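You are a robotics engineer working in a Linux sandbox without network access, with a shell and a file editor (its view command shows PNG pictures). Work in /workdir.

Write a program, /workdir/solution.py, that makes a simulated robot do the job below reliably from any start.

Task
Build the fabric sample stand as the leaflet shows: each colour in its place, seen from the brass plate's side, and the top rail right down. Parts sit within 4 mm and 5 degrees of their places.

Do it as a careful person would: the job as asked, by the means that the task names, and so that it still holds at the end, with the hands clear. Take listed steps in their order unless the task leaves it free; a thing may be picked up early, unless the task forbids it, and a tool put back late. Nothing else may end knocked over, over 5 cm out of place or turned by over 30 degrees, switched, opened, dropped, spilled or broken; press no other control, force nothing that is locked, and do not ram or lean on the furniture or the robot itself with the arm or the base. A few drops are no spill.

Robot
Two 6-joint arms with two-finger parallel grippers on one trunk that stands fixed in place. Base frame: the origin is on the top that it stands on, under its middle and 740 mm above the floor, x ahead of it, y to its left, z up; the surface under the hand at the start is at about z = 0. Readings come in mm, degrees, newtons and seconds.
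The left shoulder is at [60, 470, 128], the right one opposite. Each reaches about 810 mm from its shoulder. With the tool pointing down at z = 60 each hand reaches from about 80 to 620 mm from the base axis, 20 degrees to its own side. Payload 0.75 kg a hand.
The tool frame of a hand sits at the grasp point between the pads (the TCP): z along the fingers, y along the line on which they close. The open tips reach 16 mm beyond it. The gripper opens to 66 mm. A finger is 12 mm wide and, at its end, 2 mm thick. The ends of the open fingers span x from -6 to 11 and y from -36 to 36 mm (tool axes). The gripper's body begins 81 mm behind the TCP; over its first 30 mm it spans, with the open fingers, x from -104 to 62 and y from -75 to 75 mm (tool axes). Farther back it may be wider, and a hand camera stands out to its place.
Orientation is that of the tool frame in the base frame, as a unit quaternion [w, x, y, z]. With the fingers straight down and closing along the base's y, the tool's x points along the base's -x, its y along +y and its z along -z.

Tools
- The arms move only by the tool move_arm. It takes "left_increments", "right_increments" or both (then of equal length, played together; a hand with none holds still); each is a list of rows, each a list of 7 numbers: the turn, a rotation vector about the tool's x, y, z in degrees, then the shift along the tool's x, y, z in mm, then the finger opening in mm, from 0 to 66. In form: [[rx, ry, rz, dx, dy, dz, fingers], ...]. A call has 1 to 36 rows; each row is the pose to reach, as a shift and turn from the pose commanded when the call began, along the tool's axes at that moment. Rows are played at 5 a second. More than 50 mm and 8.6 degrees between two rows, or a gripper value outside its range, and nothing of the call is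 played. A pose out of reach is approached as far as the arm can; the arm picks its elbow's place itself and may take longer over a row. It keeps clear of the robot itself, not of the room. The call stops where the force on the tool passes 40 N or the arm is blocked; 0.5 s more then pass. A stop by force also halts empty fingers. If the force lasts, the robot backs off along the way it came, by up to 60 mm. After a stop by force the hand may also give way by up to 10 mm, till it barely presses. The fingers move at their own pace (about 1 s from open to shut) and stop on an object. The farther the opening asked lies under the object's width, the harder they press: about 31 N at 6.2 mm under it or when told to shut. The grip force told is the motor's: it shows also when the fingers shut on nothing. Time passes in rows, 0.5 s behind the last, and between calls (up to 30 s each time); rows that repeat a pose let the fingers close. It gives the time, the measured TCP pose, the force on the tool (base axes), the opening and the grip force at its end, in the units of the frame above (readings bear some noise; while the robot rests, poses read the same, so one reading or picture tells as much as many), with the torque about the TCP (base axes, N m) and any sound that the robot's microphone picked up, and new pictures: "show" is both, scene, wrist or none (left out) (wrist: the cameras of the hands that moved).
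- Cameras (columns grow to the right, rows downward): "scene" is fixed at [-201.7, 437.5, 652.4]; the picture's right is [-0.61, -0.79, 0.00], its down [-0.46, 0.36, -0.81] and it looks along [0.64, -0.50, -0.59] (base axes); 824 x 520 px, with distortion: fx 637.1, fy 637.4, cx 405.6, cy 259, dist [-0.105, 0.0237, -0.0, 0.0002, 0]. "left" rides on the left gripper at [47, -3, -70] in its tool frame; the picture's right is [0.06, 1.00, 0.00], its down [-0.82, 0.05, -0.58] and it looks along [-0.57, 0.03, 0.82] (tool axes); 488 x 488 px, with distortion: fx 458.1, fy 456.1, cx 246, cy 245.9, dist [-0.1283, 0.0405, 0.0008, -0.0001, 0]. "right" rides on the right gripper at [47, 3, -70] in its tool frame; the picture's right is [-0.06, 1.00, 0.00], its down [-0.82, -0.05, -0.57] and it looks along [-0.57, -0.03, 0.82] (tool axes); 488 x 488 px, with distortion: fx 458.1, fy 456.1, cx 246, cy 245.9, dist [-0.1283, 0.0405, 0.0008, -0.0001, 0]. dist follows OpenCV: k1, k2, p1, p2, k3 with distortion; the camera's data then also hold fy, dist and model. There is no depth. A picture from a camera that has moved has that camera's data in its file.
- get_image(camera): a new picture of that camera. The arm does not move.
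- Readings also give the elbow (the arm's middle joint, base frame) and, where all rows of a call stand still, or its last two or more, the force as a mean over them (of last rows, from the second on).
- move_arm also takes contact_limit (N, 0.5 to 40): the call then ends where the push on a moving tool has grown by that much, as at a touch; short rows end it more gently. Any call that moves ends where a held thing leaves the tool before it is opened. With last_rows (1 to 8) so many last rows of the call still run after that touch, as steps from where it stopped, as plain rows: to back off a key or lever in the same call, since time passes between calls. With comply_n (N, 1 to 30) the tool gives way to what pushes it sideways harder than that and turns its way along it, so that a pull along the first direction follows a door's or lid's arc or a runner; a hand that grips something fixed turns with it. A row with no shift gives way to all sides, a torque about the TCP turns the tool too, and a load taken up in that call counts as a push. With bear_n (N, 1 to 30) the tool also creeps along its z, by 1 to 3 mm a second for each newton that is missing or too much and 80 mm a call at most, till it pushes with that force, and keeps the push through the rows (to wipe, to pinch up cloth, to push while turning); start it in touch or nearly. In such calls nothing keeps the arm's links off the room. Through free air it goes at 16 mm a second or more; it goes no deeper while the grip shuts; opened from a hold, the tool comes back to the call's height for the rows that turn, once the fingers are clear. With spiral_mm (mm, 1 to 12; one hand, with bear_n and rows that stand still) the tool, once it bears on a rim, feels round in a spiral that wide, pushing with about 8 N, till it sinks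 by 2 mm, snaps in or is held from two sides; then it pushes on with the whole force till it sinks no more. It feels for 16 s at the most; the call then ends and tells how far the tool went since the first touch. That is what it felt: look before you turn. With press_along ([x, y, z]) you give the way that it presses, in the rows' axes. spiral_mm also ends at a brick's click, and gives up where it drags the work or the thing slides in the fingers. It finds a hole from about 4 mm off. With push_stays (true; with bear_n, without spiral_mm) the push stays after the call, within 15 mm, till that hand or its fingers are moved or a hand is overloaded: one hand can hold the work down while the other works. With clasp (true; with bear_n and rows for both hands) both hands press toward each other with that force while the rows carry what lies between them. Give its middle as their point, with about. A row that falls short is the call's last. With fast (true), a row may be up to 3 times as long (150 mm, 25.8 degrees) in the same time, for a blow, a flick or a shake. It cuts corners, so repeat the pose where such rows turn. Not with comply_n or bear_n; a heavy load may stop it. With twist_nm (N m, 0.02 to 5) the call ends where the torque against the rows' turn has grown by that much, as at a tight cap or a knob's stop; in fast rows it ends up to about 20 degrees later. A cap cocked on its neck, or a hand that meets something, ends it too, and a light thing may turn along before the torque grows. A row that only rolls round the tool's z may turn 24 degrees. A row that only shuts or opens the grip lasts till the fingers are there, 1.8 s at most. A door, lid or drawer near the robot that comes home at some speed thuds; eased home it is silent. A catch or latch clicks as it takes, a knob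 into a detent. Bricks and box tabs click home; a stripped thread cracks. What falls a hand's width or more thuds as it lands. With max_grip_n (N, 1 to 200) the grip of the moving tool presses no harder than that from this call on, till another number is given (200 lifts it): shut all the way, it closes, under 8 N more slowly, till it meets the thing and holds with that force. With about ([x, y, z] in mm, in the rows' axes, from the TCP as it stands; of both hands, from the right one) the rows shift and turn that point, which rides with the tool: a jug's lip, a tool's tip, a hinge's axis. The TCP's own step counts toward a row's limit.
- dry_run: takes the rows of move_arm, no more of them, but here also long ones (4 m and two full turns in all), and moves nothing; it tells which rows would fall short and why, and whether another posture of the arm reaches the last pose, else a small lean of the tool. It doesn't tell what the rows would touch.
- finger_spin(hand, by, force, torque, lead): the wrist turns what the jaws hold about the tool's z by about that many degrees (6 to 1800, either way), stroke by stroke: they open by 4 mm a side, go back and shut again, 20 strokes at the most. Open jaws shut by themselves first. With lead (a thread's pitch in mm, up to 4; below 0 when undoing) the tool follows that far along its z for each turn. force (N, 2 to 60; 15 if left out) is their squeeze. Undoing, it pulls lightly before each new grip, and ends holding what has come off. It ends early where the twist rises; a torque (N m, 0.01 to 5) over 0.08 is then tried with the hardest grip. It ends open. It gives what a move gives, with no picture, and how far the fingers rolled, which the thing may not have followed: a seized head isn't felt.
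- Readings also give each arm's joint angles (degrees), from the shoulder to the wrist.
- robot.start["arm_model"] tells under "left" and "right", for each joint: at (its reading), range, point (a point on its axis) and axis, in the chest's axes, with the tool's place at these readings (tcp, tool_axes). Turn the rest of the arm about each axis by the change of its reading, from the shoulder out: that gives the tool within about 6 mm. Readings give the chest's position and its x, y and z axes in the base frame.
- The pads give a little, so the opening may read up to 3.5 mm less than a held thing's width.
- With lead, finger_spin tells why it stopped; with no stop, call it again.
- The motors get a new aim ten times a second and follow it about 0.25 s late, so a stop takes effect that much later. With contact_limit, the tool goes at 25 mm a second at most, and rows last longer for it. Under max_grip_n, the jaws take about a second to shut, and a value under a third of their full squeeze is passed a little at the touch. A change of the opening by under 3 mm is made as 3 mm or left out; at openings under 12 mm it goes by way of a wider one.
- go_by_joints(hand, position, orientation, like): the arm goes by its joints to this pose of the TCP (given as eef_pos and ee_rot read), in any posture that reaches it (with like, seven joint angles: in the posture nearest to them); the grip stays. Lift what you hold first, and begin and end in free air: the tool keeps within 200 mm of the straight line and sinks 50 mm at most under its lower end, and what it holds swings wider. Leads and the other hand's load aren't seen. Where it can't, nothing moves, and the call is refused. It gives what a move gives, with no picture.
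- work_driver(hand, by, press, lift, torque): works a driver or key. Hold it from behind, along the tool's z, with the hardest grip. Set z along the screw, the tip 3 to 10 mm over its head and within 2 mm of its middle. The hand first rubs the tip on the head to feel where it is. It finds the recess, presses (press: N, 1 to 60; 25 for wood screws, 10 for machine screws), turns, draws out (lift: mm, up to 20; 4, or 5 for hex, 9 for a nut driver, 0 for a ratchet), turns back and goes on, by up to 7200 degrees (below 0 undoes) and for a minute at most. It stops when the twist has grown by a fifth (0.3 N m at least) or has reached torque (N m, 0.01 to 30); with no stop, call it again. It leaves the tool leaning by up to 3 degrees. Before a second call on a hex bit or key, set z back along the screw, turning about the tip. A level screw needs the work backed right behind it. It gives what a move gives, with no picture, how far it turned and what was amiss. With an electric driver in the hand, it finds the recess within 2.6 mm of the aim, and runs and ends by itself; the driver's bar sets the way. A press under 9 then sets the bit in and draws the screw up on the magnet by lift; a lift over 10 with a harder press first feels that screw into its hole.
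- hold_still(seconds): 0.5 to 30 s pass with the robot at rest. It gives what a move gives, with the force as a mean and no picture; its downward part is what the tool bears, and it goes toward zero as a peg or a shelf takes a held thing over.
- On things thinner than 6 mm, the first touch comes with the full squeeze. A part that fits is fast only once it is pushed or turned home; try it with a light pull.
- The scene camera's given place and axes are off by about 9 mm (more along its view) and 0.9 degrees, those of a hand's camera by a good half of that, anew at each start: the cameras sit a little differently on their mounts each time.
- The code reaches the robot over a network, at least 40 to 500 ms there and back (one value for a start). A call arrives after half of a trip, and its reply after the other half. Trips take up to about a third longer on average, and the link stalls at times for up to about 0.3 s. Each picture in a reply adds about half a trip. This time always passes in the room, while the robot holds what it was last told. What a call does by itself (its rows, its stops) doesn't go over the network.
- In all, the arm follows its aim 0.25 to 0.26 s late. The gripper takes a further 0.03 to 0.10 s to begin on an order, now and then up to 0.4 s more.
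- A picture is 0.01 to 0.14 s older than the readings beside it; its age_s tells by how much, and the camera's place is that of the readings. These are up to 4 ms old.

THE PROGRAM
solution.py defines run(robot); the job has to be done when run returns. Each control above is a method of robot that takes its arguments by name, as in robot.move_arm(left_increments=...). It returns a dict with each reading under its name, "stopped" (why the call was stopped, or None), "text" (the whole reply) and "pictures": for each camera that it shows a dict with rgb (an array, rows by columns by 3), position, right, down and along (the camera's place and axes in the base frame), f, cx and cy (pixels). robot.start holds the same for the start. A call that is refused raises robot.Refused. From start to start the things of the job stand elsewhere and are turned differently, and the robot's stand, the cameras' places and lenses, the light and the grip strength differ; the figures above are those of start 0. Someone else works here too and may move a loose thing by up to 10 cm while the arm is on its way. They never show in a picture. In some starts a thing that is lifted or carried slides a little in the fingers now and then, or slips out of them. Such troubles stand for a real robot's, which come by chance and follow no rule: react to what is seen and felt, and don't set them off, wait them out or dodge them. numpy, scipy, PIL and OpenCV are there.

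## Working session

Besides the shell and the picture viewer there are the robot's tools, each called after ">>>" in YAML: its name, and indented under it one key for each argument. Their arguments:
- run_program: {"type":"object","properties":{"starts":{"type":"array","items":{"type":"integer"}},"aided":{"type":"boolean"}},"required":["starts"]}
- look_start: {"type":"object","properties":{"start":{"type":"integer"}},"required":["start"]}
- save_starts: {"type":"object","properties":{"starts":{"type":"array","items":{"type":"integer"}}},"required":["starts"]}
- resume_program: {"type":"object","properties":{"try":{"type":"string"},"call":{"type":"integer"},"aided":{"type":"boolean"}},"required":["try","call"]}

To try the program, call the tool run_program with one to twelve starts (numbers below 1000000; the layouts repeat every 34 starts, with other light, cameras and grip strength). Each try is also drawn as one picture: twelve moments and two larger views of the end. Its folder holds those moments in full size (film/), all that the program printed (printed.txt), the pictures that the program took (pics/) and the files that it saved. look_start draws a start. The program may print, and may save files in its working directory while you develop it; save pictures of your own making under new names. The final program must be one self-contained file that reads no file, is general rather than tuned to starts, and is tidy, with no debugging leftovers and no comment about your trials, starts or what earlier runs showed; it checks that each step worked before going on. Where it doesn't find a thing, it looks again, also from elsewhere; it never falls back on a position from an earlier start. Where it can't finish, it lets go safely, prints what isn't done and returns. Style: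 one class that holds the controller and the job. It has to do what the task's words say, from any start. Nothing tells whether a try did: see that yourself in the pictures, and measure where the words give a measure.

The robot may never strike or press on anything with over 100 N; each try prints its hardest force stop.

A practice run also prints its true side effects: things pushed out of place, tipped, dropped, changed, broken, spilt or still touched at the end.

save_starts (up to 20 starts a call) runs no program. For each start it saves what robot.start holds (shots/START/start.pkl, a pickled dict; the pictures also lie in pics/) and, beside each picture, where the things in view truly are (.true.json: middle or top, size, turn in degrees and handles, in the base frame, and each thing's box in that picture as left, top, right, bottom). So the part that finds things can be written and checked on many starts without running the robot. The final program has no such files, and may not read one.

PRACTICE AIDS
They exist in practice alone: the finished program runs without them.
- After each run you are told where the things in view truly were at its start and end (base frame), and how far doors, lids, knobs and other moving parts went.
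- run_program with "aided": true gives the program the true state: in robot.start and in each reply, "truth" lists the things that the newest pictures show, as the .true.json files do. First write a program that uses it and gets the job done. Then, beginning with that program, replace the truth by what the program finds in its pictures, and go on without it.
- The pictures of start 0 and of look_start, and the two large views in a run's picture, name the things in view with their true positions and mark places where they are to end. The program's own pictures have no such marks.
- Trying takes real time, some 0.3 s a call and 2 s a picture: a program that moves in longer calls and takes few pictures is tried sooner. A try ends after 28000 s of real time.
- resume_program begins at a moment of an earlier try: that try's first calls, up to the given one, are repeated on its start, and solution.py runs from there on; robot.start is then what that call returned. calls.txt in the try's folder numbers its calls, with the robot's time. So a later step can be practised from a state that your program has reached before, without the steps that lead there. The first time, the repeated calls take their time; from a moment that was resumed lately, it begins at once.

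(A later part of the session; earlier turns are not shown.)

```bash
cd /workdir && cat src/f_handling.py
```

```text
    # ------------------------------------------------------------------ handling parts

    def leeway(self, tool, grip, fixed):
        """The free space around the hand on its slanted way between a grip and the pose backed off from it."""
        slant = np.array([tool @ shift(z=-back) for back in (18, 34)])
        return min(separation(self.hand_bodies(np.eye(4), grip.width + 14), slant, fixed, 8).min(),
                   separation(self.hand_bodies(np.eye(4), OPEN), backed_off(tool)[None], fixed, 12)[0] - 4)

    def ways(self, name, seat):
        """For each hand and grip that can serve a seat: the cost, and how low the hand can bring the part."""
        pose, fixed, found = self.pose(seat.parent) @ seat.local, self.scenery(name), {}
        heights = np.r_[np.arange(seat.rim + 20, 0, -4), 0]
        for index, grip in enumerate(self.grips[self.nodes[name].kind]):
            tools = np.array([shift(z=height) @ pose @ grip.tool for height in heights])
            hands = [hand for hand in SIDE if inverse(hand, tools[0]) is not None]
            if not hands:
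                continue
            bodies = self.hand_bodies(np.eye(4), grip.width) + self.hand_bodies(np.eye(4), grip.width + 12)[1:]
            free = np.cumprod(separation(bodies, tools, fixed, 10) > 2.5).sum()
            if not free or heights[free - 1] > seat.fall or (leeway := self.leeway(tools[free - 1], grip, fixed)) < 2.5:
                continue
            tools = np.array([tools[0], tools[free - 1], backed_off(tools[free - 1])])
            cramped = 30 - separation(bodies, tools, [(self.shapes["robot"], np.eye(4))], 30)
            price = grip.cost / 2 + heights[free - 1] / 150 + cramped.max() / 60 + (8 - leeway) / 10
            for hand in hands:
                postures = [inverse(hand, tool) for tool in tools]
                if any(q is None for q in postures):
                    continue
                if cramped.any() and not self.allowed(hand, tools[cramped.argmax()]):
                    continue
                q = np.array(postures)
                strain = np.r_[(65 - q[:, 2].min()) / 60, (q[:, 2].max() - 155) / 15, (30 - q[:, 4].min()) / 30].clip(0)
                found[hand, index] = price + strain.sum() + np.abs(q[:, (3, 5)]).sum(1).max() / 600, heights[free - 1]
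        return found

    def plan(self, name, seat, stops):
        """The next move of a part toward its seat: hand, grip, seat and the height of letting go, or None.

        Where no hand can do it well in one move, the part goes by way of the stops.
        """
        def cheapest(start):
            moves = [(toll + weight * (start[way][0] + end[way][0] + target.cost), way, target, end[way][1])
                     for target, end, weight, toll in ends for way in start.keys() & end.keys()]
            return min(moves, key=lambda move: move[0], default=(np.inf, None))

        source = self.ways(name, make_seat(None, self.pose(name), rim=16))
        ends = [(turned, self.ways(name, turned), 1, 0) for turned in both_ways(seat)]
        for count, stop in enumerate(stops if source else ()):
            if cheapest(source)[0] < 2.2 + count / 8:
                break
            ways = self.ways(name, stop)
            onward = cheapest(ways)[0]
            if onward < np.inf:
                turned, toll = both_ways(stop)[1], 1 + onward / 2 if onward < 2 else onward
                ends += [(stop, ways, 0.5, toll), (turned, self.ways(name, turned), 0.5, toll)]
        _, way, *place = cheapest(source)
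        return way and (way[0], self.grips[self.nodes[name].kind][way[1]], *place)

    def approach(self, hand, hover, goal):
        """Goes to a pose from which the hand is to work toward the goal; the other arm makes room."""
        path = [inverse(hand, pose, REACH + 8) for pose in (hover, goal)]
        if any(q is None for q in path):
            return False
        bodies = self.arm_bodies(OTHER[hand])
        frames = np.array([links(hand, q) for q in path])
        gaps = separation(self.hand_bodies(np.eye(4), OPEN), frames[:, 5], bodies), self.room(hand, path[:1], bodies)
        if np.concatenate(gaps).min() > 35 and self.travel(hand, path[0]):
            return True
        self.park(OTHER[hand])
        return self.travel(hand, path[0])

    def take(self, hand, name, grip):
        """Picks a part up. False if it is not where it was last seen, or if the fingers miss it."""
        goal = self.pose(name) @ grip.tool
        self.arms[hand].gap = OPEN
        if not self.approach(hand, backed_off(goal), goal):
            return False
        names = self.family(self.nodes[name].parent or name)
        self.loosen(names[0], np.multiply((1, 1, 0, 0, 0, 0.3), 0.1 if names[0] == "base" else 2), shift(*goal[:3, 3]))
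        self.loosen(name, (0.7, 0.7, 0.2, 0.5, 0.5, 1))
        if self.fit(self.view(hand), names)[name] < 0.55:
            return False
        goal = self.pose(name) @ grip.tool
        self.fingers(hand, grip.width + 14)
        for stage, within, tries in ((goal @ shift(z=-34), 1.5, 6), (goal, 1.0, 3)):
            self.slide(hand, stage)
            if norm(self.pose(hand)[:3, 3] - stage[:3, 3]) > 12:
                break
            self.trim(hand, stage, np.zeros((1, 3)), within, tries=tries)
        if norm(self.pose(hand)[:3, 3] - goal[:3, 3]) < 5:
            self.fingers(hand, 0)
        if not -5 < self.arms[hand].opening - grip.width < 3:
            self.let_go(hand, grip)
            return False
        lifts = np.array([shift(z=height) for height in range(42, 170, 8)])
        clear = separation([(self.shape(name), self.pose(name))], lifts, self.things(name)) > 6
        self.arms[hand].grip = grip
        slip = coords(inv(self.pose(hand)) @ goal) * (1, 0, 1, 0, 1, 0)
        self.attach(name, hand, frame(slip) @ inv(grip.tool), np.zeros(6))
        self.loosen(name, (1, 0.3, 1, 0.3, 1.5, 0.3), self.pose(hand))
        self.slide(hand, lifts[clear.argmax()] @ self.pose(hand), 4)
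        return True

    def let_go(self, hand, grip):
        self.arms[hand].grip = None
        self.fingers(hand, grip.width + 12)
        self.slide(hand, backed_off(self.pose(hand)))
        self.arms[hand].gap = OPEN

    def watch(self, hand, name, seat, view, slack):
        """Measures where a held part is against its seat, allowing that it has slid by the slack."""
        if view is None:
            return False
        self.loosen(OTHER[hand] + " posture", (1, 1, 1, 0.15, 0.15, 0.15))
        if not any(self.fit(view, self.family("base")).values()) and seat.parent == "base":
            return False
        if self.nodes[name].kind == "rail" and slack > 1:
            self.centre(view, name)
        for give in sorted({slack, 6}):
            self.loosen(name, np.multiply((0.5, 0.05, 0.5, 0.1, 1, 0.1), give), self.pose(hand))
            self.loosen(name, (0, 0, give, 0, 0, 0))
            if self.fit(view, [name], 0.6)[name] > 0.5:
                return True
        return False

    def carrying(self, hand, name, seat, height):
        """The pose of the tool that holds its part this high over a seat."""
        return shift(z=height) @ self.pose(seat.parent) @ seat.local @ inv(self.pose(name)) @ self.pose(hand)

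    def observe(self, hand, name, seat, swing):
        """A view of a held part and the seat's rim by the other hand's camera, from this far aside.

        From the front, where the trunk leaves little room, it covers only the near end of a long part.
        """
        high = self.shape(name).high
        half = min(high[1], 40 + 2 * swing)
        front = slab(0, half + 4, (seat.rim + 3, seat.rim + 30, seat.rim + 20 + high[2] / 2))
        front += (self.pose(seat.parent) @ seat.local)[:3, 3] - (high[0] + 4, SIDE[hand] * (high[1] - half), 0)
        return self.look(OTHER[hand], front, 250 + 0.8 * half, SIDE[hand] * swing, 24)

    def splay(self, hand, name, seat):
        """How far a held tile forces the tops of two posts apart, as it does when it runs beside a groove."""
        view, kept = self.observe(hand, name, seat, 10), (self.state.copy(), self.spread.copy())
        if view is None:
            return 0.0
        posts = [part for part in self.family("base") if self.nodes[part].kind == "post"]
        self.loosen(OTHER[hand] + " posture", (1, 1, 1, 0.15, 0.15, 0.15))
        self.fit(view, ["base"])
        for post in posts:
            self.loosen(post, (0, 0, 0, 1.5, 0.5, 0))
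            self.fit(view, [post])
        tops = [put(inv(self.pose("base")) @ self.pose(post), np.array([0, 0, POST_HEIGHT])) for post in posts]
        self.state, self.spread = kept
        return np.diff(np.sort(tops, 0)[:, 1]).max() - PITCH

    def thread(self, hand, name, seat, lowest):
        """Brings a held part down into its seat, once the other hand has seen it lined up from two sides."""
        def tool(height):
            return self.carrying(hand, name, seat, height)

        def over_rim():
            return self.pose(hand)[2, 3] - tool(seat.rim)[2, 3]

        def lined_up():
            ends = np.outer((-0.9, 0.9), (0, self.shape(name).high[1], 0))
            tips = put(inv(self.pose(hand)) @ self.pose(name), ends)
            return self.trim(hand, shift(*aside) @ tool(seat.rim - 1), tips, 0.6, above=6)

        def enters(depth, least):
            return self.dip(hand, self.pose(name)[:3, 3], over_rim() + depth) and over_rim() < -least

        for first, second, *aside in ATTEMPTS:
            self.loosen(hand + " posture", (1.5, 1.5, 1.5, 0.3, 0.3, 0.3))
            if not self.watch(hand, name, seat, self.observe(hand, name, seat, first), 6):
                continue
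            self.fit(self.view(hand), [name], 0.6)
            if self.slide(hand, tool(seat.rim + 6), 5) and over_rim() < 14:
                lined_up()
                if self.watch(hand, name, seat, self.view(OTHER[hand]), 0.5) and over_rim() < 12:
                    self.loosen(hand + " posture", (0, 0, 3, 0, 0, 0), self.pose(OTHER[hand] + " eye"))
                    self.watch(hand, name, seat, self.observe(hand, name, seat, second), 0)
                    if not lined_up() and self.watch(hand, name, seat, self.view(OTHER[hand]), 0.2):
                        lined_up()
                    if (enters(7, 1) or enters(11, 2)) and enters(14, 6):
                        self.slide(hand, tool(lowest or -3), 3, learn=False)
                        if not seat.fall or self.splay(hand, name, seat) < 4.5:
                            return True
            self.slide(hand, tool(seat.rim + 20), 4, learn=False)
            self.loosen(name, (0, 0.5, 0, 1.5, 0, 1.5), self.pose(hand))
        return False

    def leave(self, hand, name, seat, lowest):
        """Puts a held part into a seat, letting go at the lowest height. False if it is not seen there then."""
        if not self.approach(hand, *(self.carrying(hand, name, seat, height) for height in (seat.rim + 25, lowest))):
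            return False
        if not seat.parent:
            self.watch(hand, name, seat, self.observe(hand, name, seat, 35), 6)
            self.slide(hand, self.carrying(hand, name, seat, 6), 5)
            self.slide(hand, self.carrying(hand, name, seat, -3), 3, learn=False)
        elif not self.thread(hand, name, seat, lowest):
            return False
        self.assume(name, seat)
        self.let_go(hand, self.arms[hand].grip)
        return self.confirm(name, OTHER[hand], 1)

    def assume(self, name, seat):
        """Puts a part into a seat of the model."""
        if seat.parent:
            self.attach(name, seat.parent, seat.local, (0.6, 0.6, 2, 0.7, 0.7, 1))
        else:
            self.lay(name, seat.local, 3)
```

```bash
cd /workdir && cat src/a_head.py
```

```text
"""Builds the fabric sample stand: five posts, two rows of tiles and the top rail.

Lengths are in mm and angles in degrees; a pose is a 4 x 4 matrix. The program keeps a model
of the scene as a tree of poses (arms, hand cameras, parts). A Kalman filter fits the edges of
that model to the hand cameras' pictures, which locates the parts and calibrates the arms.
"""
import contextlib
import itertools
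import math
from types import SimpleNamespace

import cv2
import numpy as np
from numpy.linalg import inv, norm
from scipy.linalg import block_diag
from scipy.optimize import linear_sum_assignment
from scipy.spatial import ConvexHull
from scipy.spatial.transform import Rotation

# The arms: shoulder place, link lengths, and the joint ranges that the program uses.
SIDE = {"left": 1, "right": -1}
OTHER = {"left": "right", "right": "left"}
SHOULDER = (60.0, 470.0, 128.0)
UPPER_ARM, FOREARM, HAND = (59.55, 300.0), 300.0, 199.7
REACH = 592.0
LOWEST = np.array([-170, -95, 15, -165, 8, -168])
HIGHEST = np.array([170, 65, 170, 165, 122, 168])

# How far each joint's command must lie from where the joint is to stop, coming from above or from below.
# The shoulder's lead also grows with the lever of the arm's weight.
LEADS = np.array([(-0.12, -0.6, -0.8, -0.15, -0.3, -0.15), (0.1, 0.25, 0.1, 0.2, 0.08, 0.15)])
LEVER_LEADS = np.array([(0, -1.65, 0, 0, 0, 0), (0, -0.35, 0, 0, 0, 0)])
OPEN = 66.0

# The leaflet: the colours from left to right as seen from the brass plate, bottom row first.
ROWS = (("yellow", "teal", "red", "black"), ("blue", "white", "green", "pink"))
PITCH = 68.0
RACK_PITCH = 48.0
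BASE_TOP = 34.0
SOCKET_FLOOR = 12.0
POST_HEIGHT = 146.0
TILE_SIDE = 57.0
RAIL_POCKET = 9.5

# The attempts to bring a part in: the two directions from which it is watched, and how far aside it is aimed.
ATTEMPTS = ((10, 58, 0, 0), (58, 10, 0, 0), (15, 50, -1.2, 0), (50, 0, 1.2, 0), (25, 65, 0, 1.2), (58, 10, 0, -1.2))

# Colours relative to the table's wood, as logarithms of red, green and blue.
TINT = {
    "base": (-0.33, -0.43, -0.39), "rail": (-0.33, -0.43, -0.39), "post": (0.15, 0.1, 0.05),
    "post rack": (0.07, 0.14, 0.29), "tile rack": (0.07, 0.14, 0.29),
    "yellow": (-0.02, -0.06, -0.68), "teal": (-0.9, -0.38, -0.16), "red": (-0.19, -0.71, -0.67),
    "black": (-0.82, -0.73, -0.52), "blue": (-0.8, -0.49, 0.11), "white": (0.13, 0.22, 0.4),
    "green": (-0.66, -0.35, -0.6), "pink": (-0.02, -0.23, -0.02),
}


def shift(x=0.0, y=0.0, z=0.0):
    pose = np.eye(4)
    pose[:3, 3] = x, y, z
    return pose


def turn(axis, degrees):
    """The pose turned about axis 0, 1 or 2."""
    c, s = math.cos(math.radians(degrees)), math.sin(math.radians(degrees))
    i, j = (axis + 1) % 3, (axis + 2) % 3
    pose = np.eye(4)
    pose[i, i], pose[i, j], pose[j, i], pose[j, j] = c, -s, s, c
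    return pose


def down(heading=0.0, lean=0.0):
    """The tool pointing down and leaning toward this heading, with its camera on the low side."""
    return turn(2, heading) @ turn(1, 180 - lean)


def frame(six):
    """The pose with this shift and rotation vector."""
    pose = shift(*six[:3])
    pose[:3, :3] = cv2.Rodrigues(np.radians(np.asarray(six[3:], float)))[0]
    return pose


def coords(pose):
    """The shift and rotation vector of a pose."""
    return np.r_[pose[:3, 3], Rotation.from_matrix(pose[:3, :3]).as_rotvec(degrees=True)]


def put(pose, points):
    return points @ pose[:3, :3].T + pose[:3, 3]


def unit(vectors):
    return vectors / np.maximum(norm(vectors, axis=-1, keepdims=True), 1e-9)


def slope(function, at, step=1e-3):
    value = function(at)
    return np.stack([(function(at + d) - value) / step for d in np.eye(len(at)) * step], -1)


def links(hand, q):
    """The frames of the six joints, the last of them at the grasp point."""
    s = -SIDE[hand]
    waist = shift(*np.multiply(SHOULDER, (1, -s, 1))) @ turn(2, s * q[0])
    shoulder = waist @ turn(1, q[1])
    elbow = shoulder @ shift(UPPER_ARM[0], 0, UPPER_ARM[1]) @ turn(1, q[2])
    forearm = elbow @ shift(z=FOREARM) @ turn(2, s * q[3])
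    wrist = forearm @ turn(1, q[4])
    return waist, shoulder, elbow, forearm, wrist, wrist @ shift(z=HAND) @ turn(2, s * q[5])


def forward(hand, q):
    return links(hand, q)[5]


def inverse(hand, pose, reach=REACH):
    """The joint angles for a tool pose, or None if it is out of range."""
    s = -SIDE[hand]
    wrist = pose[:3, 3] - HAND * pose[:3, 2] - np.multiply(SHOULDER, (1, -s, 1))
    far, upper = norm(wrist), math.hypot(*UPPER_ARM)
    if not 120 < far < reach:
        return None
    bend = math.degrees(math.atan2(*UPPER_ARM))
    heading = math.degrees(math.atan2(wrist[1], wrist[0]))
    q1 = math.degrees(math.atan2(math.hypot(*wrist[:2]), wrist[2])
                      - math.acos((upper ** 2 + far ** 2 - FOREARM ** 2) / (2 * upper * far))) - bend
    q2 = 180 + bend - math.degrees(math.acos((upper ** 2 + FOREARM ** 2 - far ** 2) / (2 * upper * FOREARM)))
    r = (turn(2, heading) @ turn(1, q1 + q2))[:3, :3].T @ pose[:3, :3]
    q3, q5 = s * np.degrees(np.arctan2((r[1, 2], r[2, 1]), (r[0, 2], -r[2, 0])))
    q = np.array([s * heading, q1, q2, q3, math.degrees(math.acos(np.clip(r[2, 2], -1, 1))), q5])
    return q if (q > LOWEST).all() and (q < HIGHEST).all() else None


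def slab(x, y, z):
    """The corners of a box; each argument is a range, a half width, or for z a single height."""
    spans = [v if np.ndim(v) else (-v, v) for v in (x, y)]
    return np.array(list(itertools.product(*spans, np.atleast_1d(z))), float)


def drum(radius, z):
    """The corners of an upright eight-sided prism."""
    return np.array([put(turn(2, angle), np.array([radius, 0, h])) for angle in np.arange(22.5, 360, 45) for h in z])


def mirrored(corners, axis):
    return [corners, corners * np.where(np.arange(3) == axis, -1, 1)]


def solid(pieces, rounding=0.0, step=2.0):
    """A shape made of convex pieces: their planes, and samples along its outward edges."""
    planes, edges = [], []
    for corners in pieces:
        faces = np.unique(ConvexHull(corners).equations.round(5), axis=0)
        planes.append(faces)
        on = np.abs(corners @ faces[:, :3].T + faces[:, 3]) < 0.01
        for i, j in itertools.combinations(range(len(faces)), 2):
            ends = corners[on[:, i] & on[:, j]]
            if len(ends) > 1:
                along = unit(np.cross(faces[i, :3], faces[j, :3]))
                a, b = ends[np.argsort(ends @ along)[[0, -1]]]
                count = max(1, round(norm(b - a) / step))
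                edges += [(a + (b - a) * (k + 0.5) / count, along, faces[i, :3], faces[j, :3]) for k in range(count)]
    most = max(map(len, planes))
    planes = np.array([np.pad(p, ((0, most - len(p)), (0, 0)), "edge") for p in planes])
    points, along, one, two = np.swapaxes(edges, 0, 1)
    cos = (one * two).sum(1, keepdims=True)
    bare = np.ones(len(points), bool)
    for a, b in ((one, two), (two, one)):
        bare &= clearance(planes, points + 0.2 * a - 0.3 * unit(b - cos * a)) > 0
    planes[..., 3] -= rounding
    corners = np.vstack(pieces)
    skin = np.vstack([corners, (points + rounding * (one + two))[bare][::math.ceil(8 / step)]])
    low, high = corners.min(0) - rounding, corners.max(0) + rounding
    return SimpleNamespace(planes=planes, points=points[bare], along=along[bare], step=step, rounding=rounding,
                           faces=np.stack([one, two], 1)[bare], sharp=cos[bare, 0] < 0.5, skin=skin,
                           low=low, high=high, box=slab(*np.c_[low, high]))


def clearance(planes, points):
    """About how far each point lies outside a shape; below zero inside it."""
    return (planes[..., :3] @ points.T + planes[..., 3:]).max(1).min(0)


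def shadowed(planes, points, eye, slack):
    """Whether the shape, grown by slack, lies between each point and the eye."""
    near = planes[..., :3] @ points.T + planes[..., 3:] - slack
    drop = near - (planes[..., :3] @ eye + planes[..., 3] - slack)[..., None]
    cross = near / np.where(np.abs(drop) < 1e-9, 1e-9, drop)
    enter = np.where(drop > -1e-9, cross, 0).max(1).clip(0)
    leave = np.where(drop > -1e-9, 1, cross).min(1).clip(None, 1)
    return (enter < leave).any(0)


def camera_pose(picture):
    pose = shift(*picture["position"])
    pose[:3, :3] = Rotation.from_matrix(np.c_[picture["right"], picture["down"], picture["along"]]).as_matrix()
    return pose


def project(view, points):
    """The pixels of points that are given in the camera's frame."""
    k1, k2, p1, p2 = view.dist[:4]
    depth = np.maximum(points[..., 2], 1)
    x, y = points[..., 0] / depth, points[..., 1] / depth
    r = np.minimum(x * x + y * y, 1.5)
    gain = 1 + k1 * r + k2 * r * r
    return np.stack([x * gain + 2 * p1 * x * y + p2 * (r + 2 * x * x),
                     y * gain + 2 * p2 * x * y + p1 * (r + 2 * y * y)], -1) * view.focus + view.centre


def pick(image, pixels, *layer):
    """The image's values at these pixels; outside of it, those of its border."""
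    rows, columns = image.shape[len(layer):][:2]
    index = (pixels + 0.5).astype(int)
    return image[(*layer, index[..., 1].clip(0, rows - 1), index[..., 0].clip(0, columns - 1))]


def edge_gaps(view, pixels, normals):
    """How far each pixel lies from a strong edge that runs across its normal."""
    return pick(view.gaps, pixels, np.round(np.arctan2(normals[..., 1], normals[..., 0]) * 8 / np.pi).astype(int) % 8)


def shades(logs):
    """Brightness and two weighted colour differences from logarithms of red, green and blue."""
    return np.asarray(logs, np.float32) @ np.float32([[1 / 3, 3, 0], [1 / 3, -3, 2], [1 / 3, 0, -2]])


def separation(movers, poses, fixed, far=40.0):
    """For each pose of some moving shapes, their least distance from fixed shapes."""
    least = np.full(len(poses), float(far))
    for shape, local in movers:
        places = poses @ local
        for other, pose in fixed:
            into = inv(pose) @ places
            centres = into[:, :3, :3] @ (shape.low + shape.high) / 2 + into[:, :3, 3]
            apart = norm(np.maximum(other.low - centres, centres - other.high).clip(0), axis=1)
            near = np.flatnonzero(apart < norm(shape.high - shape.low) / 2 + far)
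            for probe, body, moves in ((shape, other, into[near]), (other, shape, inv(into[near]))):
                points = probe.skin @ moves[:, :3, :3].transpose(0, 2, 1) + moves[:, None, :3, 3]
                index = np.nonzero(((points > body.low - far) & (points < body.high + far)).all(-1))
                np.minimum.at(least, near[index[0]], clearance(body.planes, points[index]))
    return least


def make_shapes():
    """The parts stand on z = 0 with their row along y; the hand's pieces are in tool axes."""
    ribs = [-170, *np.add.outer(PITCH * np.arange(-2, 3), (-10.4, 10.4)).ravel(), 170]
    base = mirrored(slab((11.4, 50), 170, (0, BASE_TOP)), 0)
    base += [slab(11.4, span, (SOCKET_FLOOR, BASE_TOP)) for span in np.reshape(ribs, (-1, 2))]
    base += [slab(11.4, 170, (0, SOCKET_FLOOR))]
    flange = np.vstack([slab((6.5, 11), 10, (21, POST_HEIGHT - 4)), slab((8.5, 10), 8.8, POST_HEIGHT)])
    web = np.vstack([slab(7, 5, (21, POST_HEIGHT - 6)), slab(7, 3, POST_HEIGHT)])
    foot = np.vstack([slab(11, 10, (2, 21)), slab(10, 9, 0)])
    finger = np.vstack([slab((-4, 6), (0, 2), 16), slab((-26, 26), (4, 25), -44), slab(21, (7, 27), -81)])
    palm = [slab((-27, 23), 75, (-102, -81)), slab((-38, 30), 32, (-230, -102)), slab((23, 60), 13, (-88, -64)),
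            slab((-110, -27), 25, (-140, -90))]
    leaflet = np.vstack([slab((190, 390), (-300, 135), 0), slab((320, 390), (-300, 135), 270)])
    bystanders = np.vstack([slab((-100, 375), (540, 900), (0, 50)), slab((-100, 375), (640, 900), 160)])
    walls = [slab((375, 400), 900, (0, 900)), slab((-600, 400), (-690, -665), (0, 900))]
    mounts = [drum(radius, z) + (SHOULDER[0], side * SHOULDER[1], 0)
              for radius, z in ((114, (0, 12)), (70, (0, 150))) for side in (1, -1)]
    return {
        "base": solid(base),
        "post": solid([*mirrored(flange, 0), web, foot]),
        "tile": solid([slab(3.2, TILE_SIDE / 2 - 2.8, (2.8, TILE_SIDE - 2.8))], rounding=2.8),
        "rail": solid([slab(16.5, 152.5, (0.5, 19.5))], rounding=0.5),
        "post rack": solid([slab(30, 120, (0, 28))]),
        "tile rack": solid([slab(95, 39, (0, 20))]),
        "finger": solid([finger], step=5),
        "palm": solid(palm, step=10),
        "link": solid([slab(42, 42, (-30, FOREARM + 30))], step=25),
        "robot": solid([slab(55, 55, (0, 900)), *mounts], step=40),
        "backdrop": solid([leaflet, bystanders, *walls], step=20),
        "table": solid([slab(1500, 1500, (-500, -2.5))], step=3000),
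    }


def make_grips():
    """The ways to hold each kind of part: the tool's pose in its frame, its width there, and a cost."""
    def grip(tool, width, cost):
        return SimpleNamespace(tool=tool, width=width, cost=cost)

    post = [grip(shift(z=POST_HEIGHT - 18) @ down(heading, lean) @ shift(z=-back), 22 if heading % 180 else 20,
                 abs(lean - 20) / 150 + back / 20 + (0 if heading % 180 else 0.2))
            for heading, lean, back in itertools.product((0, 90, 180, 270), (-45, 0, 15, 25, 35, 45, 60), (0, 8))
            if heading % 180 or abs(lean) > 30]
    post += [grip(shift(z=height) @ down(heading, lean) @ shift(z=-15), 22 if heading % 180 else 20,
                  1.2 + abs(height - 100) / 100)
             for heading, lean, height in itertools.product((0, 90, 180, 270), (-90, 90), (10, 45, 80, 115, 134))]
    tile = [grip(turn(2, heading) @ shift(-back, 0, TILE_SIDE - deep) @ down(0, lean), 12, lean / 200 + cost)
            for heading, lean, (back, deep, cost) in itertools.product(
                (90, 270), (0, 10, 20, 30, 40), ((0, 8, 0), (6, 8, 0.06), (16, 2, 0.6)))]
    tile += [grip(shift(z=TILE_SIDE - 24) @ down(heading, lean) @ shift(z=-back), TILE_SIDE, 1)
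             for heading, (lean, back) in itertools.product((0, 180), ((55, 12), (65, 12), (90, 13), (-90, 13)))]
    rail = [grip(shift(0, along, 21) @ down(heading, lean), 34, lean / 100 + abs(along) / 50)
            for heading, lean, along in itertools.product((90, 270), (0, 10, 20, 30), (0, -60, 60, -115, 115))]
    return {"post": post, "tile": tile, "rail": rail}


def make_rests(kind):
    """The poses in which a thing can come to rest on the table."""
    if kind == "post":
        return [np.eye(4)] + [turn(2, yaw) @ shift(-POST_HEIGHT / 2, 0, height) @ turn(1, 90) @ turn(2, roll)
                              for yaw in (0, 180) for roll, height in ((0, 11), (90, 10))]
    return [np.eye(4)] + [shift(-TILE_SIDE / 2, 0, 6) @ turn(1, 90)] * (kind == "tile")


def make_seat(parent, local, rim=0.0, fall=0.0, cost=0.0):
    """A place for a part, which enters it at the height of the rim and may slide down the last of the fall."""
    return SimpleNamespace(parent=parent, local=local, rim=rim, fall=fall, cost=cost)


def both_ways(seat):
    return seat, make_seat(seat.parent, seat.local @ turn(2, 180), seat.rim, seat.fall, seat.cost + 0.6)


def backed_off(tool):
    return shift(z=15) @ tool @ shift(z=-45)
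```

```bash
cd /workdir && cat src/b_model.py src/c_vision.py
```

```text
class StandBuilder:
    """The controller and the job."""

    def __init__(self, robot):
        self.robot, self.mishaps = robot, (InterruptedError, robot.Refused)
        self.random = np.random.default_rng(0)
        self.shapes, self.grips = make_shapes(), make_grips()
        self.nodes, self.arms = {}, {}
        self.state, self.spread = np.zeros(0), np.zeros((0, 0))
        for hand in SIDE:
            picture = robot.start["pictures"][hand]
            lens = SimpleNamespace(eye=hand + " eye", dist=picture["dist"], size=np.array(picture["rgb"].shape[1::-1]),
                                   focus=np.array([picture["f"], picture["fy"]]),
                                   centre=np.array([picture["cx"], picture["cy"]]))
            self.arms[hand] = SimpleNamespace(q=None, aim=None, gap=OPEN, opening=OPEN, lens=lens, synced=False,
                                              leads=LEADS.copy(), way=np.ones(6, int), grip=None)
            self.attach(hand + " arm", None, None, (1, 1, 1, 2.5, 2, 3.5))
            self.attach(hand + " posture", hand + " arm", np.eye(4), np.zeros(6))
            self.attach(hand, hand + " posture", np.eye(4), np.zeros(6))
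        self.read(robot.start)
        for hand in SIDE:
            mount = inv(self.pose(hand)) @ camera_pose(robot.start["pictures"][hand])
            self.attach(hand + " eye", hand, mount, (5, 5, 7, 0.5, 0.5, 0.5))

    # ------------------------------------------------------------------ the model of the scene

    def attach(self, name, parent, local, sigma, kind=None):
        """Puts a thing into the model, or anew: at a pose in its parent's frame, this uncertain."""
        if name not in self.nodes:
            self.nodes[name] = SimpleNamespace(slot=slice(len(self.state), len(self.state) + 6), kind=kind,
                                               tint=shades(TINT.get(kind, (0, 0, 0))))
            self.state, self.spread = np.r_[self.state, np.zeros(6)], block_diag(self.spread, np.zeros((6, 6)))
        node = self.nodes[name]
        node.parent, node.local = parent, local
        self.state[node.slot] = self.spread[node.slot] = self.spread[:, node.slot] = 0
        self.spread[node.slot, node.slot] = np.diag(np.square(sigma))

    def forget(self, name, kind=None):
        """Marks a thing as not found yet."""
        self.attach(name, None, shift(z=-999), np.zeros(6), kind)

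    def loosen(self, name, sigma, axes=None):
        """Adds to the uncertainty of a thing's pose, along its own axes or those of the given pose."""
        offset = np.eye(4) if axes is None else inv(axes) @ self.pose(name)
        rates = slope(lambda six: coords(inv(offset) @ frame(six) @ offset), np.zeros(6)) * sigma
        slot = self.nodes[name].slot
        self.spread[slot, slot] += rates @ rates.T

    def nudge(self, name, move):
        """Moves a thing in the model, along its own axes."""
        node = self.nodes[name]
        estimate = frame(self.state[node.slot])
        node.local = node.local @ estimate @ move @ inv(estimate)

    def pose(self, name):
        """The estimated pose of a thing in the base frame."""
        if name is None:
            return np.eye(4)
        node = self.nodes[name]
        if node.local is None:
            hand = name.split()[0]
            return forward(hand, self.joints(hand))
        return self.pose(node.parent) @ node.local @ frame(self.state[node.slot])

    def twists(self, name):
        """How each entry of the state moves a thing: velocity at the origin, and spin."""
        if name is None:
            return np.zeros((6, len(self.state)))
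        node = self.nodes[name]
        result = self.twists(node.parent)
        if node.local is None:
            hand = name.split()[0]
            joints = np.array(links(hand, self.joints(hand)))
            axes = np.where(np.array([1, 0, 0, 1, 0, 1])[:, None], -SIDE[hand] * joints[:, :3, 2], joints[:, :3, 1])
            spins = np.radians(axes)
            result[:, node.slot] = np.c_[np.cross(joints[:, :3, 3], spins), spins].T
        else:
            pose = self.pose(name)
            axes, spins = pose[:3, :3].T, np.radians(pose[:3, :3].T)
            result[:, node.slot] = np.block([[axes, 0 * axes], [np.cross(pose[:3, 3], spins), spins]]).T
        return result

    def joints(self, hand):
        """The estimated true joint angles."""
        return self.arms[hand].q + self.state[self.nodes[hand + " arm"].slot]

    def hand_bodies(self, pose, opening):
        finger = self.shapes["finger"]
        sides = [np.diag([1, side, 1, 1]) @ shift(y=opening / 2) for side in (1, -1)]
        return [(self.shapes["palm"], pose)] + [(finger, pose @ side) for side in sides]

    def parts(self):
        return [name for name, node in self.nodes.items() if node.kind]

    def shape(self, name):
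        return self.shapes[self.nodes[name].kind]

    def read(self, reply):
        """Takes in a reply. The readings of the tool and its camera sharpen the joint angles."""
        for hand, arm in self.arms.items():
            tool = shift(*reply[hand + "_eef_pos"])
            tool[:3, :3] = Rotation.from_quat(np.roll(reply[hand + "_ee_rot"], -1)).as_matrix()
            weights = np.array([0.4, 0.4, 0.4, 1, 1, 1])
            if hand in reply.get("pictures", {}) and hand + " eye" in self.nodes:
                tool = camera_pose(reply["pictures"][hand]) @ inv(self.nodes[hand + " eye"].local)
                weights = np.array([0.4, 0.4, 0.4, 4, 4, 4])

            def misfit(q):
                return coords(inv(tool) @ forward(hand, q)) * weights

            q = np.delete(reply[hand + "_joint angles"], 2)
            rates = slope(misfit, q)
            arm.q = q - np.linalg.solve(rates.T @ rates + np.eye(6), rates.T @ misfit(q))
            arm.opening = reply[hand + "_opening"]
            self.attach(hand, hand + " posture", np.eye(4), (0.15, 0.15, 0.15, 0.04, 0.04, 0.04))
        for hand, arm in self.arms.items():
            if arm.grip and arm.opening < arm.grip.width - 6:
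                name = self.load(hand)
                self.attach(name, None, self.pose(name), np.zeros(6))
                arm.grip, arm.synced, self.arms[OTHER[hand]].synced = None, False, False
                raise InterruptedError(f"the {self.nodes[name].kind} slipped out of the fingers")
        return reply

    # ------------------------------------------------------------------ seeing

    def view(self, hand):
        """A new picture of a hand's camera, with its edges sorted by direction."""
        still = {hand + "_increments": [[0, 0, 0, 0, 0, 0, self.arms[hand].gap]]}
        picture = self.read(self.robot.move_arm(**still, show="wrist"))["pictures"][hand]
        light = cv2.GaussianBlur(picture["rgb"].astype(np.float32), (0, 0), 0.6) + 25
        image = shades(np.log(light))
        soft = cv2.GaussianBlur(image, (0, 0), 1.0)
        dx, dy = cv2.Sobel(soft, -1, 1, 0) / 8, cv2.Sobel(soft, -1, 0, 1) / 8
        tensor = (dx * dx - dy * dy).sum(-1) + 2j * (dx * dy).sum(-1)
        gradient = np.sqrt(tensor) * 4000
        edges = cv2.Canny(np.int16(gradient.real), np.int16(gradient.imag), 45, 90, L2gradient=True) > 0
        gaps = [cv2.distanceTransform(np.uint8(~edges | (np.cos(np.angle(tensor) - k * np.pi / 4) < 0.75)),
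                                      cv2.DIST_L2, 3) for k in range(8)]
        return SimpleNamespace(**vars(self.arms[hand].lens), light=light, gaps=np.array(gaps),
                               colours=cv2.GaussianBlur(image, (0, 0), 1.5))

    def visible(self, view, points, margin=4):
        """Which points lie in the picture with nothing of the model in front of them."""
        eye = self.pose(view.eye)
        inside = put(inv(eye), points)
        pixels = project(view, inside)
        clear = (inside[:, 2] > 30) & (pixels > margin).all(1) & (pixels < view.size - 1 - margin).all(1)
        bodies = [(self.shape(name), self.pose(name), -0.4) for name in self.parts()]
        for hand, arm in self.arms.items():
            palm, *fingers = self.hand_bodies(self.pose(hand), arm.opening)
            bodies += [(*body, 1.5) for body in fingers + [palm] * (view.eye != hand + " eye")]
        for shape, pose, slack in bodies:
            back = inv(pose)
            clear[clear] = ~shadowed(shape.planes, put(back, points[clear]), put(back, eye[:3, 3]),
                                     slack - shape.rounding / 2)
        return clear

    def outline(self, view, names):
        """Samples on the visible edges of these things, some pixels apart."""
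        eye, rows = self.pose(view.eye), []
        for owner, name in enumerate(names):
            shape, pose = self.shape(name), self.pose(name)
            sight = put(inv(pose), eye[:3, 3]) - shape.points
            facing = np.einsum("nfk,nk->nf", shape.faces, unit(sight))
            rim = (facing.max(1) > 0) & (facing.min(1) <= 0)
            crease = (facing.min(1) > 0.25) & shape.sharp & (shape.rounding == 0)
            across = np.cross(shape.along, unit(sight))
            spacing = shape.step * norm(across, axis=1) * view.focus[0] / norm(sight, axis=1)
            across = unit(across) * np.sign((across * shape.faces.sum(1)).sum(1, keepdims=True))
            keep = (rim | crease) & (np.diff(np.floor(np.cumsum(spacing) / 7), prepend=0) > 0)
            points = shape.points + shape.rounding * across
            end = (self.nodes[name].kind == "rail") & (np.abs(shape.along[:, 1]) < 0.5)
            rows.append(np.c_[points, shape.along, put(pose, points), rim, end, np.full(len(rim), owner)][keep])
        rows = np.vstack(rows)
        rows = rows[self.visible(view, rows[:, 6:9])]
        return SimpleNamespace(names=names, local=rows[:, :3], along=rows[:, 3:6], rim=rows[:, 9] > 0,
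                               end=rows[:, 10] > 0, owner=rows[:, 11].astype(int))

    def linearise(self, view, samples):
        """The samples' pixels and normals, and how the state moves them along those normals."""
        back = inv(self.pose(view.eye))
        poses = np.array([self.pose(name) for name in samples.names])[samples.owner]
        points = np.einsum("nij,nj->ni", poses[:, :3, :3], samples.local) + poses[:, :3, 3]
        pixels = project(view, put(back, points))
        flow = np.stack([project(view, put(back, points + d)) - pixels for d in np.eye(3) * 0.01], -1) / 0.01
        normals = unit(np.einsum("nij,njk,nk->ni", flow, poses[:, :3, :3], samples.along))[:, ::-1] * (1, -1)
        push = np.einsum("ni,nij->nj", normals, flow)
        wrench = np.c_[push, np.cross(points, push)]
        rates, own = np.zeros((len(points), len(self.state))), self.twists(view.eye)
        for owner, name in enumerate(samples.names):
            rates[samples.owner == owner] = wrench[samples.owner == owner] @ (self.twists(name) - own)
        return points, pixels, normals, rates

    def guesses(self, view, samples):
        """Different states that bring the model near to the picture's edges, by random searches in its uncertainty."""
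        points, _, normals, rates = self.linearise(view, samples)
        doubt = math.sqrt(np.percentile(((rates @ self.spread) * rates).sum(1), 80))
        if doubt < 2.5:
            yield self.state
            return
        moves = self.twists(samples.names[0]) - self.twists(view.eye)
        values, vectors = np.linalg.eigh(moves @ self.spread @ moves.T)
        roots = np.sqrt(np.maximum(values, 1e-12))
        prior, modes, changes = self.state, (vectors * roots).T, self.spread @ moves.T @ (vectors / roots)
        some = slice(None, None, len(points) // 150 + 1)
        back = inv(self.pose(view.eye))
        flows = (modes[:, None, :3] + np.cross(modes[:, None, 3:], points[some])) @ back[:3, :3].T
        points, normals, taken = put(back, points[some]), normals[some], []
        for _ in range(3):
            tries = self.random.normal(0, 1.2, (4000, 6))
            for cap in np.geomspace(np.clip(doubt / 2, 4, 12), 2.5, 6):
                pixels = project(view, points + np.tensordot(tries, flows, 1))
                cost = np.minimum(edge_gaps(view, pixels, normals) / cap, 1).mean(1) + 0.004 * (tries ** 2).sum(1)
                cost += sum((((pixels - earlier) * normals).sum(-1) ** 2).mean(1) < 5 for earlier in taken)
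                best = tries[np.argsort(cost)[:40]]
                a, b, c = best[self.random.integers(40, size=(3, 800))]
                tries = np.vstack([best, a + (b - c) * self.random.uniform(0.1, 0.6, (800, 1))])
            taken.append(pixels[cost.argmin()])
            yield prior + changes @ best[0]

    def edges_near(self, view, pixels, normals, reach):
        """The sharp edge nearest to each sample along its normal: its pixel, and whether there is one."""
        steps = np.arange(-reach - 4, reach + 4.1, 0.5)
        lines = pixels[:, None] + steps[:, None] * normals[:, None]
        sideways = normals[:, None, ::-1] * (1, -1)
        profile = np.mean([cv2.remap(view.light, np.float32(lines + k * sideways), None, cv2.INTER_LINEAR,
                                     borderMode=cv2.BORDER_REPLICATE) for k in (-3, -1.5, 0, 1.5, 3)], 0)
        profile = shades(profile / profile.mean(1, keepdims=True))
        narrow, wide = profile[:, 8:-4] - profile[:, 4:-8], profile[:, 12:] - profile[:, :-12]
        strength = ((narrow - wide / 3) * unit(narrow)).sum(-1)
        before, here, after = strength[:, :-2], strength[:, 1:-1], strength[:, 2:]
        offsets = steps[7:-7] + 0.25 * (before - after) / np.minimum(before - 2 * here + after, -1e-6)
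        merit = np.where((here > before) & (here >= after) & (here > 0.018),
                         np.sqrt(here.clip(0)) * np.exp(-(steps[7:-7] / reach) ** 2), 0)
        choice = np.arange(len(pixels)), merit.argmax(1)
        found = merit[choice] > 0
        return pixels + (offsets[choice] * found)[:, None] * normals, found

    def refine(self, view, samples, prior):
        """Moves the state onto the nearest edges. Returns its new uncertainty, and which samples lie on an edge."""
        for reach in (6, 4, 3, 2):
            points, pixels, normals, rates = self.linearise(view, samples)
            targets, found = self.edges_near(view, pixels, normals, reach)
            noise = np.hypot(1, 0.25 * view.focus[0] / norm(points - self.pose(view.eye)[:3, 3], axis=1))
            noise[points[:, 2] < 1.5] *= 4
            start, gaps, rates = self.state, ((targets - pixels) * normals).sum(1) / noise, rates / noise[:, None]
            for _ in range(3):
                misses = gaps - rates @ (self.state - start)
                weighted = rates.T * (found / (1 + (2.5 * misses / reach) ** 2) ** 2)
                gain = np.linalg.solve(np.eye(len(prior)) + self.spread @ weighted @ rates, self.spread)
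                self.state = prior + gain @ (weighted @ (gaps + rates @ (start - prior)))
        found &= ~samples.end | (edge_gaps(view, pixels, normals) < 3)
        return (gain + gain.T) / 2, found & (np.abs(gaps - rates @ (self.state - start)) < 0.9)

    def fit(self, view, names, least=0.5):
        """Updates the model from a picture of these things; tells for each the share of its outline found.

        The update is dropped if less than the least share of all their outlines is found.
        The rail's ends count apart, since its long edges match wherever it lies along them.
        """
        def share(chosen):
            ends = chosen & samples.end
            return good[chosen].sum() / max(chosen.sum(), 8) * (good[ends].sum() + 1) / (ends.sum() + 1)

        prior, samples = self.state, self.outline(view, names)
        best = prior, self.spread, dict.fromkeys(names, 0.0)
        for guess in self.guesses(view, samples) if len(samples.owner) >= 12 else ():
            self.state = guess
            samples = self.outline(view, names)
            if samples.rim.sum() < 8:
                continue
            spread, good = self.refine(view, samples, prior)
            if good[samples.rim].mean() > least:
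                least = good[samples.rim].mean() + 0.04
                shares = {name: share(samples.rim & (samples.owner == owner)) for owner, name in enumerate(names)}
                best = self.state, spread, shares
            if least > 0.94:
                break
        self.state, self.spread, shares = best
        return shares

    def agreement(self, view, name, move):
        """How well the picture shows a thing's edges, if it were moved in this way."""
        self.nudge(name, move)
        samples = self.outline(view, [name])
        _, pixels, normals, _ = self.linearise(view, samples)
        self.nudge(name, inv(move))
        return (1 - edge_gaps(view, pixels, normals).clip(0.5, 4) / 2) @ (samples.rim * (1 + 2 * samples.end))

    def centre(self, view, name):
        """Slides the model's rail along itself to where its ends are seen."""
        prior = self.state.copy(), self.spread.copy()
        self.loosen(name, (1, 0, 3, 3, 1, 1))
        self.fit(view, [name])
        best = max((shift(y=along) for along in range(-120, 121, 2)), key=lambda move: self.agreement(view, name, move))
        self.state, self.spread = prior
        self.nudge(name, best)

    def tint(self, view, name):
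        """The colour of a tile's top or face, whichever is seen more squarely, relative to the table around it."""
        shape, pose, eye = self.shape(name), self.pose(name), self.pose(view.eye)
        middle = (shape.high + shape.low) / 2
        sight = (put(inv(pose), eye[:3, 3]) - middle) * (1, 0, 1)
        side = np.where(np.abs(sight) == np.abs(sight).max(), np.sign(sight), self.random.uniform(-0.6, 0.6, (200, 3)))
        table = (pose[:3, 3] + self.random.uniform(-150, 150, (600, 3))) * (1, 1, 0)
        medians = []
        for points in (put(pose, middle + side * (shape.high - middle)), table):
            seen = self.visible(view, points)
            points = put(inv(eye), points[seen] if seen.any() else points)
            medians.append(np.median(pick(view.colours, project(view, points)), 0))
        return medians[0] - medians[1]

    def relief(self, points):
        """The heights of the base and the racks at these points of the table."""
        heights = np.zeros(len(points))
        for name in self.parts():
            if self.nodes[name].parent is None and self.pose(name)[2, 3] > -9:
                high = self.shape(name).high
                heights[(np.abs(put(inv(self.pose(name)), points)[:, :2]) < high[:2]).all(1)] = high[2]
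        return heights

    def likeness(self, view, name, table):
        """How well each pixel has a thing's colour, leaving out known things of that colour."""
        back, tint = inv(self.pose(view.eye)), self.nodes[name].tint
        wood = np.median(pick(view.colours, project(view, put(back, table))), 0)
        likeness = np.exp(-(((view.colours - wood - tint) / (0.25 + 0.4 * norm(tint)) * (0.6, 1, 1)) ** 2).sum(-1))
        for other in self.parts():
            corners = put(back @ self.pose(other), self.shape(other).box)
            if norm(self.nodes[other].tint - tint) < 0.1 and self.pose(other)[2, 3] > -9 and corners[:, 2].min() > 30:
                cv2.fillConvexPoly(likeness, cv2.convexHull(np.int32(project(view, corners))), 0)
        return likeness

    def sweep(self, view, name, rest, around, yaws):
        """The likeliest poses of a thing that rests in this way, by the edges and the colours along its top's rim."""
        eye, corners = np.float32(self.pose(view.eye)), put(rest, self.shape(name).box)
        low, high = corners.min(0), corners.max(0)
        counts = np.clip((high - low)[1::-1] / 18, 4, 9).astype(int)
        rim, out = [], []
        for axis, side in itertools.product((0, 1), (0, 1)):
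            for share in (np.arange(counts[axis]) + 0.5) / counts[axis]:
                rim.append(np.r_[low[:2] + (high - low)[:2] * np.roll((side, share), axis), high[2]])
                out.append(np.eye(3)[axis] * (2 * side - 1))
        grid = np.mgrid[-200:201:4, -200:201:4, 0:1].reshape(3, -1).T + np.r_[around[:2], 0.0]
        table = grid[self.visible(view, grid)]
        likeness = self.likeness(view, name, table if len(table) else grid)
        plain = 1 - 0.7 * np.median(likeness)
        grid[:, 2] = self.relief(grid) * (rest[2, 2] < 0.5)
        grid = grid[self.visible(view, grid, -60)]
        grid = grid[clearance(self.shapes["backdrop"].planes, put(inv(self.pose("base")), grid + (0, 0, 2))) > 25]
        found = []
        for yaw in yaws:
            spin = np.float32(turn(2, yaw))
            points, normals = np.float32(grid[:, None] + put(spin, np.array(rim))), put(spin, np.float32(out))
            beside = points + 5 * normals
            beside[..., 2] -= high[2] * (((eye[:3, 3] - points) * normals).sum(-1) > 0)
            pixels, inner, outer, ahead = (project(view, put(inv(eye), place)) for place in (
                points, points - 4.5 * normals, beside, points + np.cross(normals, np.float32([0, 0, 1]))))
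            contrast = pick(likeness, inner) * ((1 - 0.7 * pick(likeness, outer)) / plain).clip(0, 1)
            near = (1 - edge_gaps(view, pixels, (pixels - ahead)[..., ::-1] * (-1, 1)) / 7).clip(0.25) * contrast
            score = (near * ((pixels > 0) & (pixels < view.size)).all(-1)).mean(1)
            found += [(score[i], shift(*grid[i]) @ turn(2, yaw) @ rest) for i in np.argsort(-score)[:3]]
        best = []
        for score, pose in sorted(found, key=lambda entry: -entry[0]):
            if all(np.abs(coords(inv(pose) @ other)).max() > 14 for _, other in best):
                best.append((score, pose))
        return best[:4]
```

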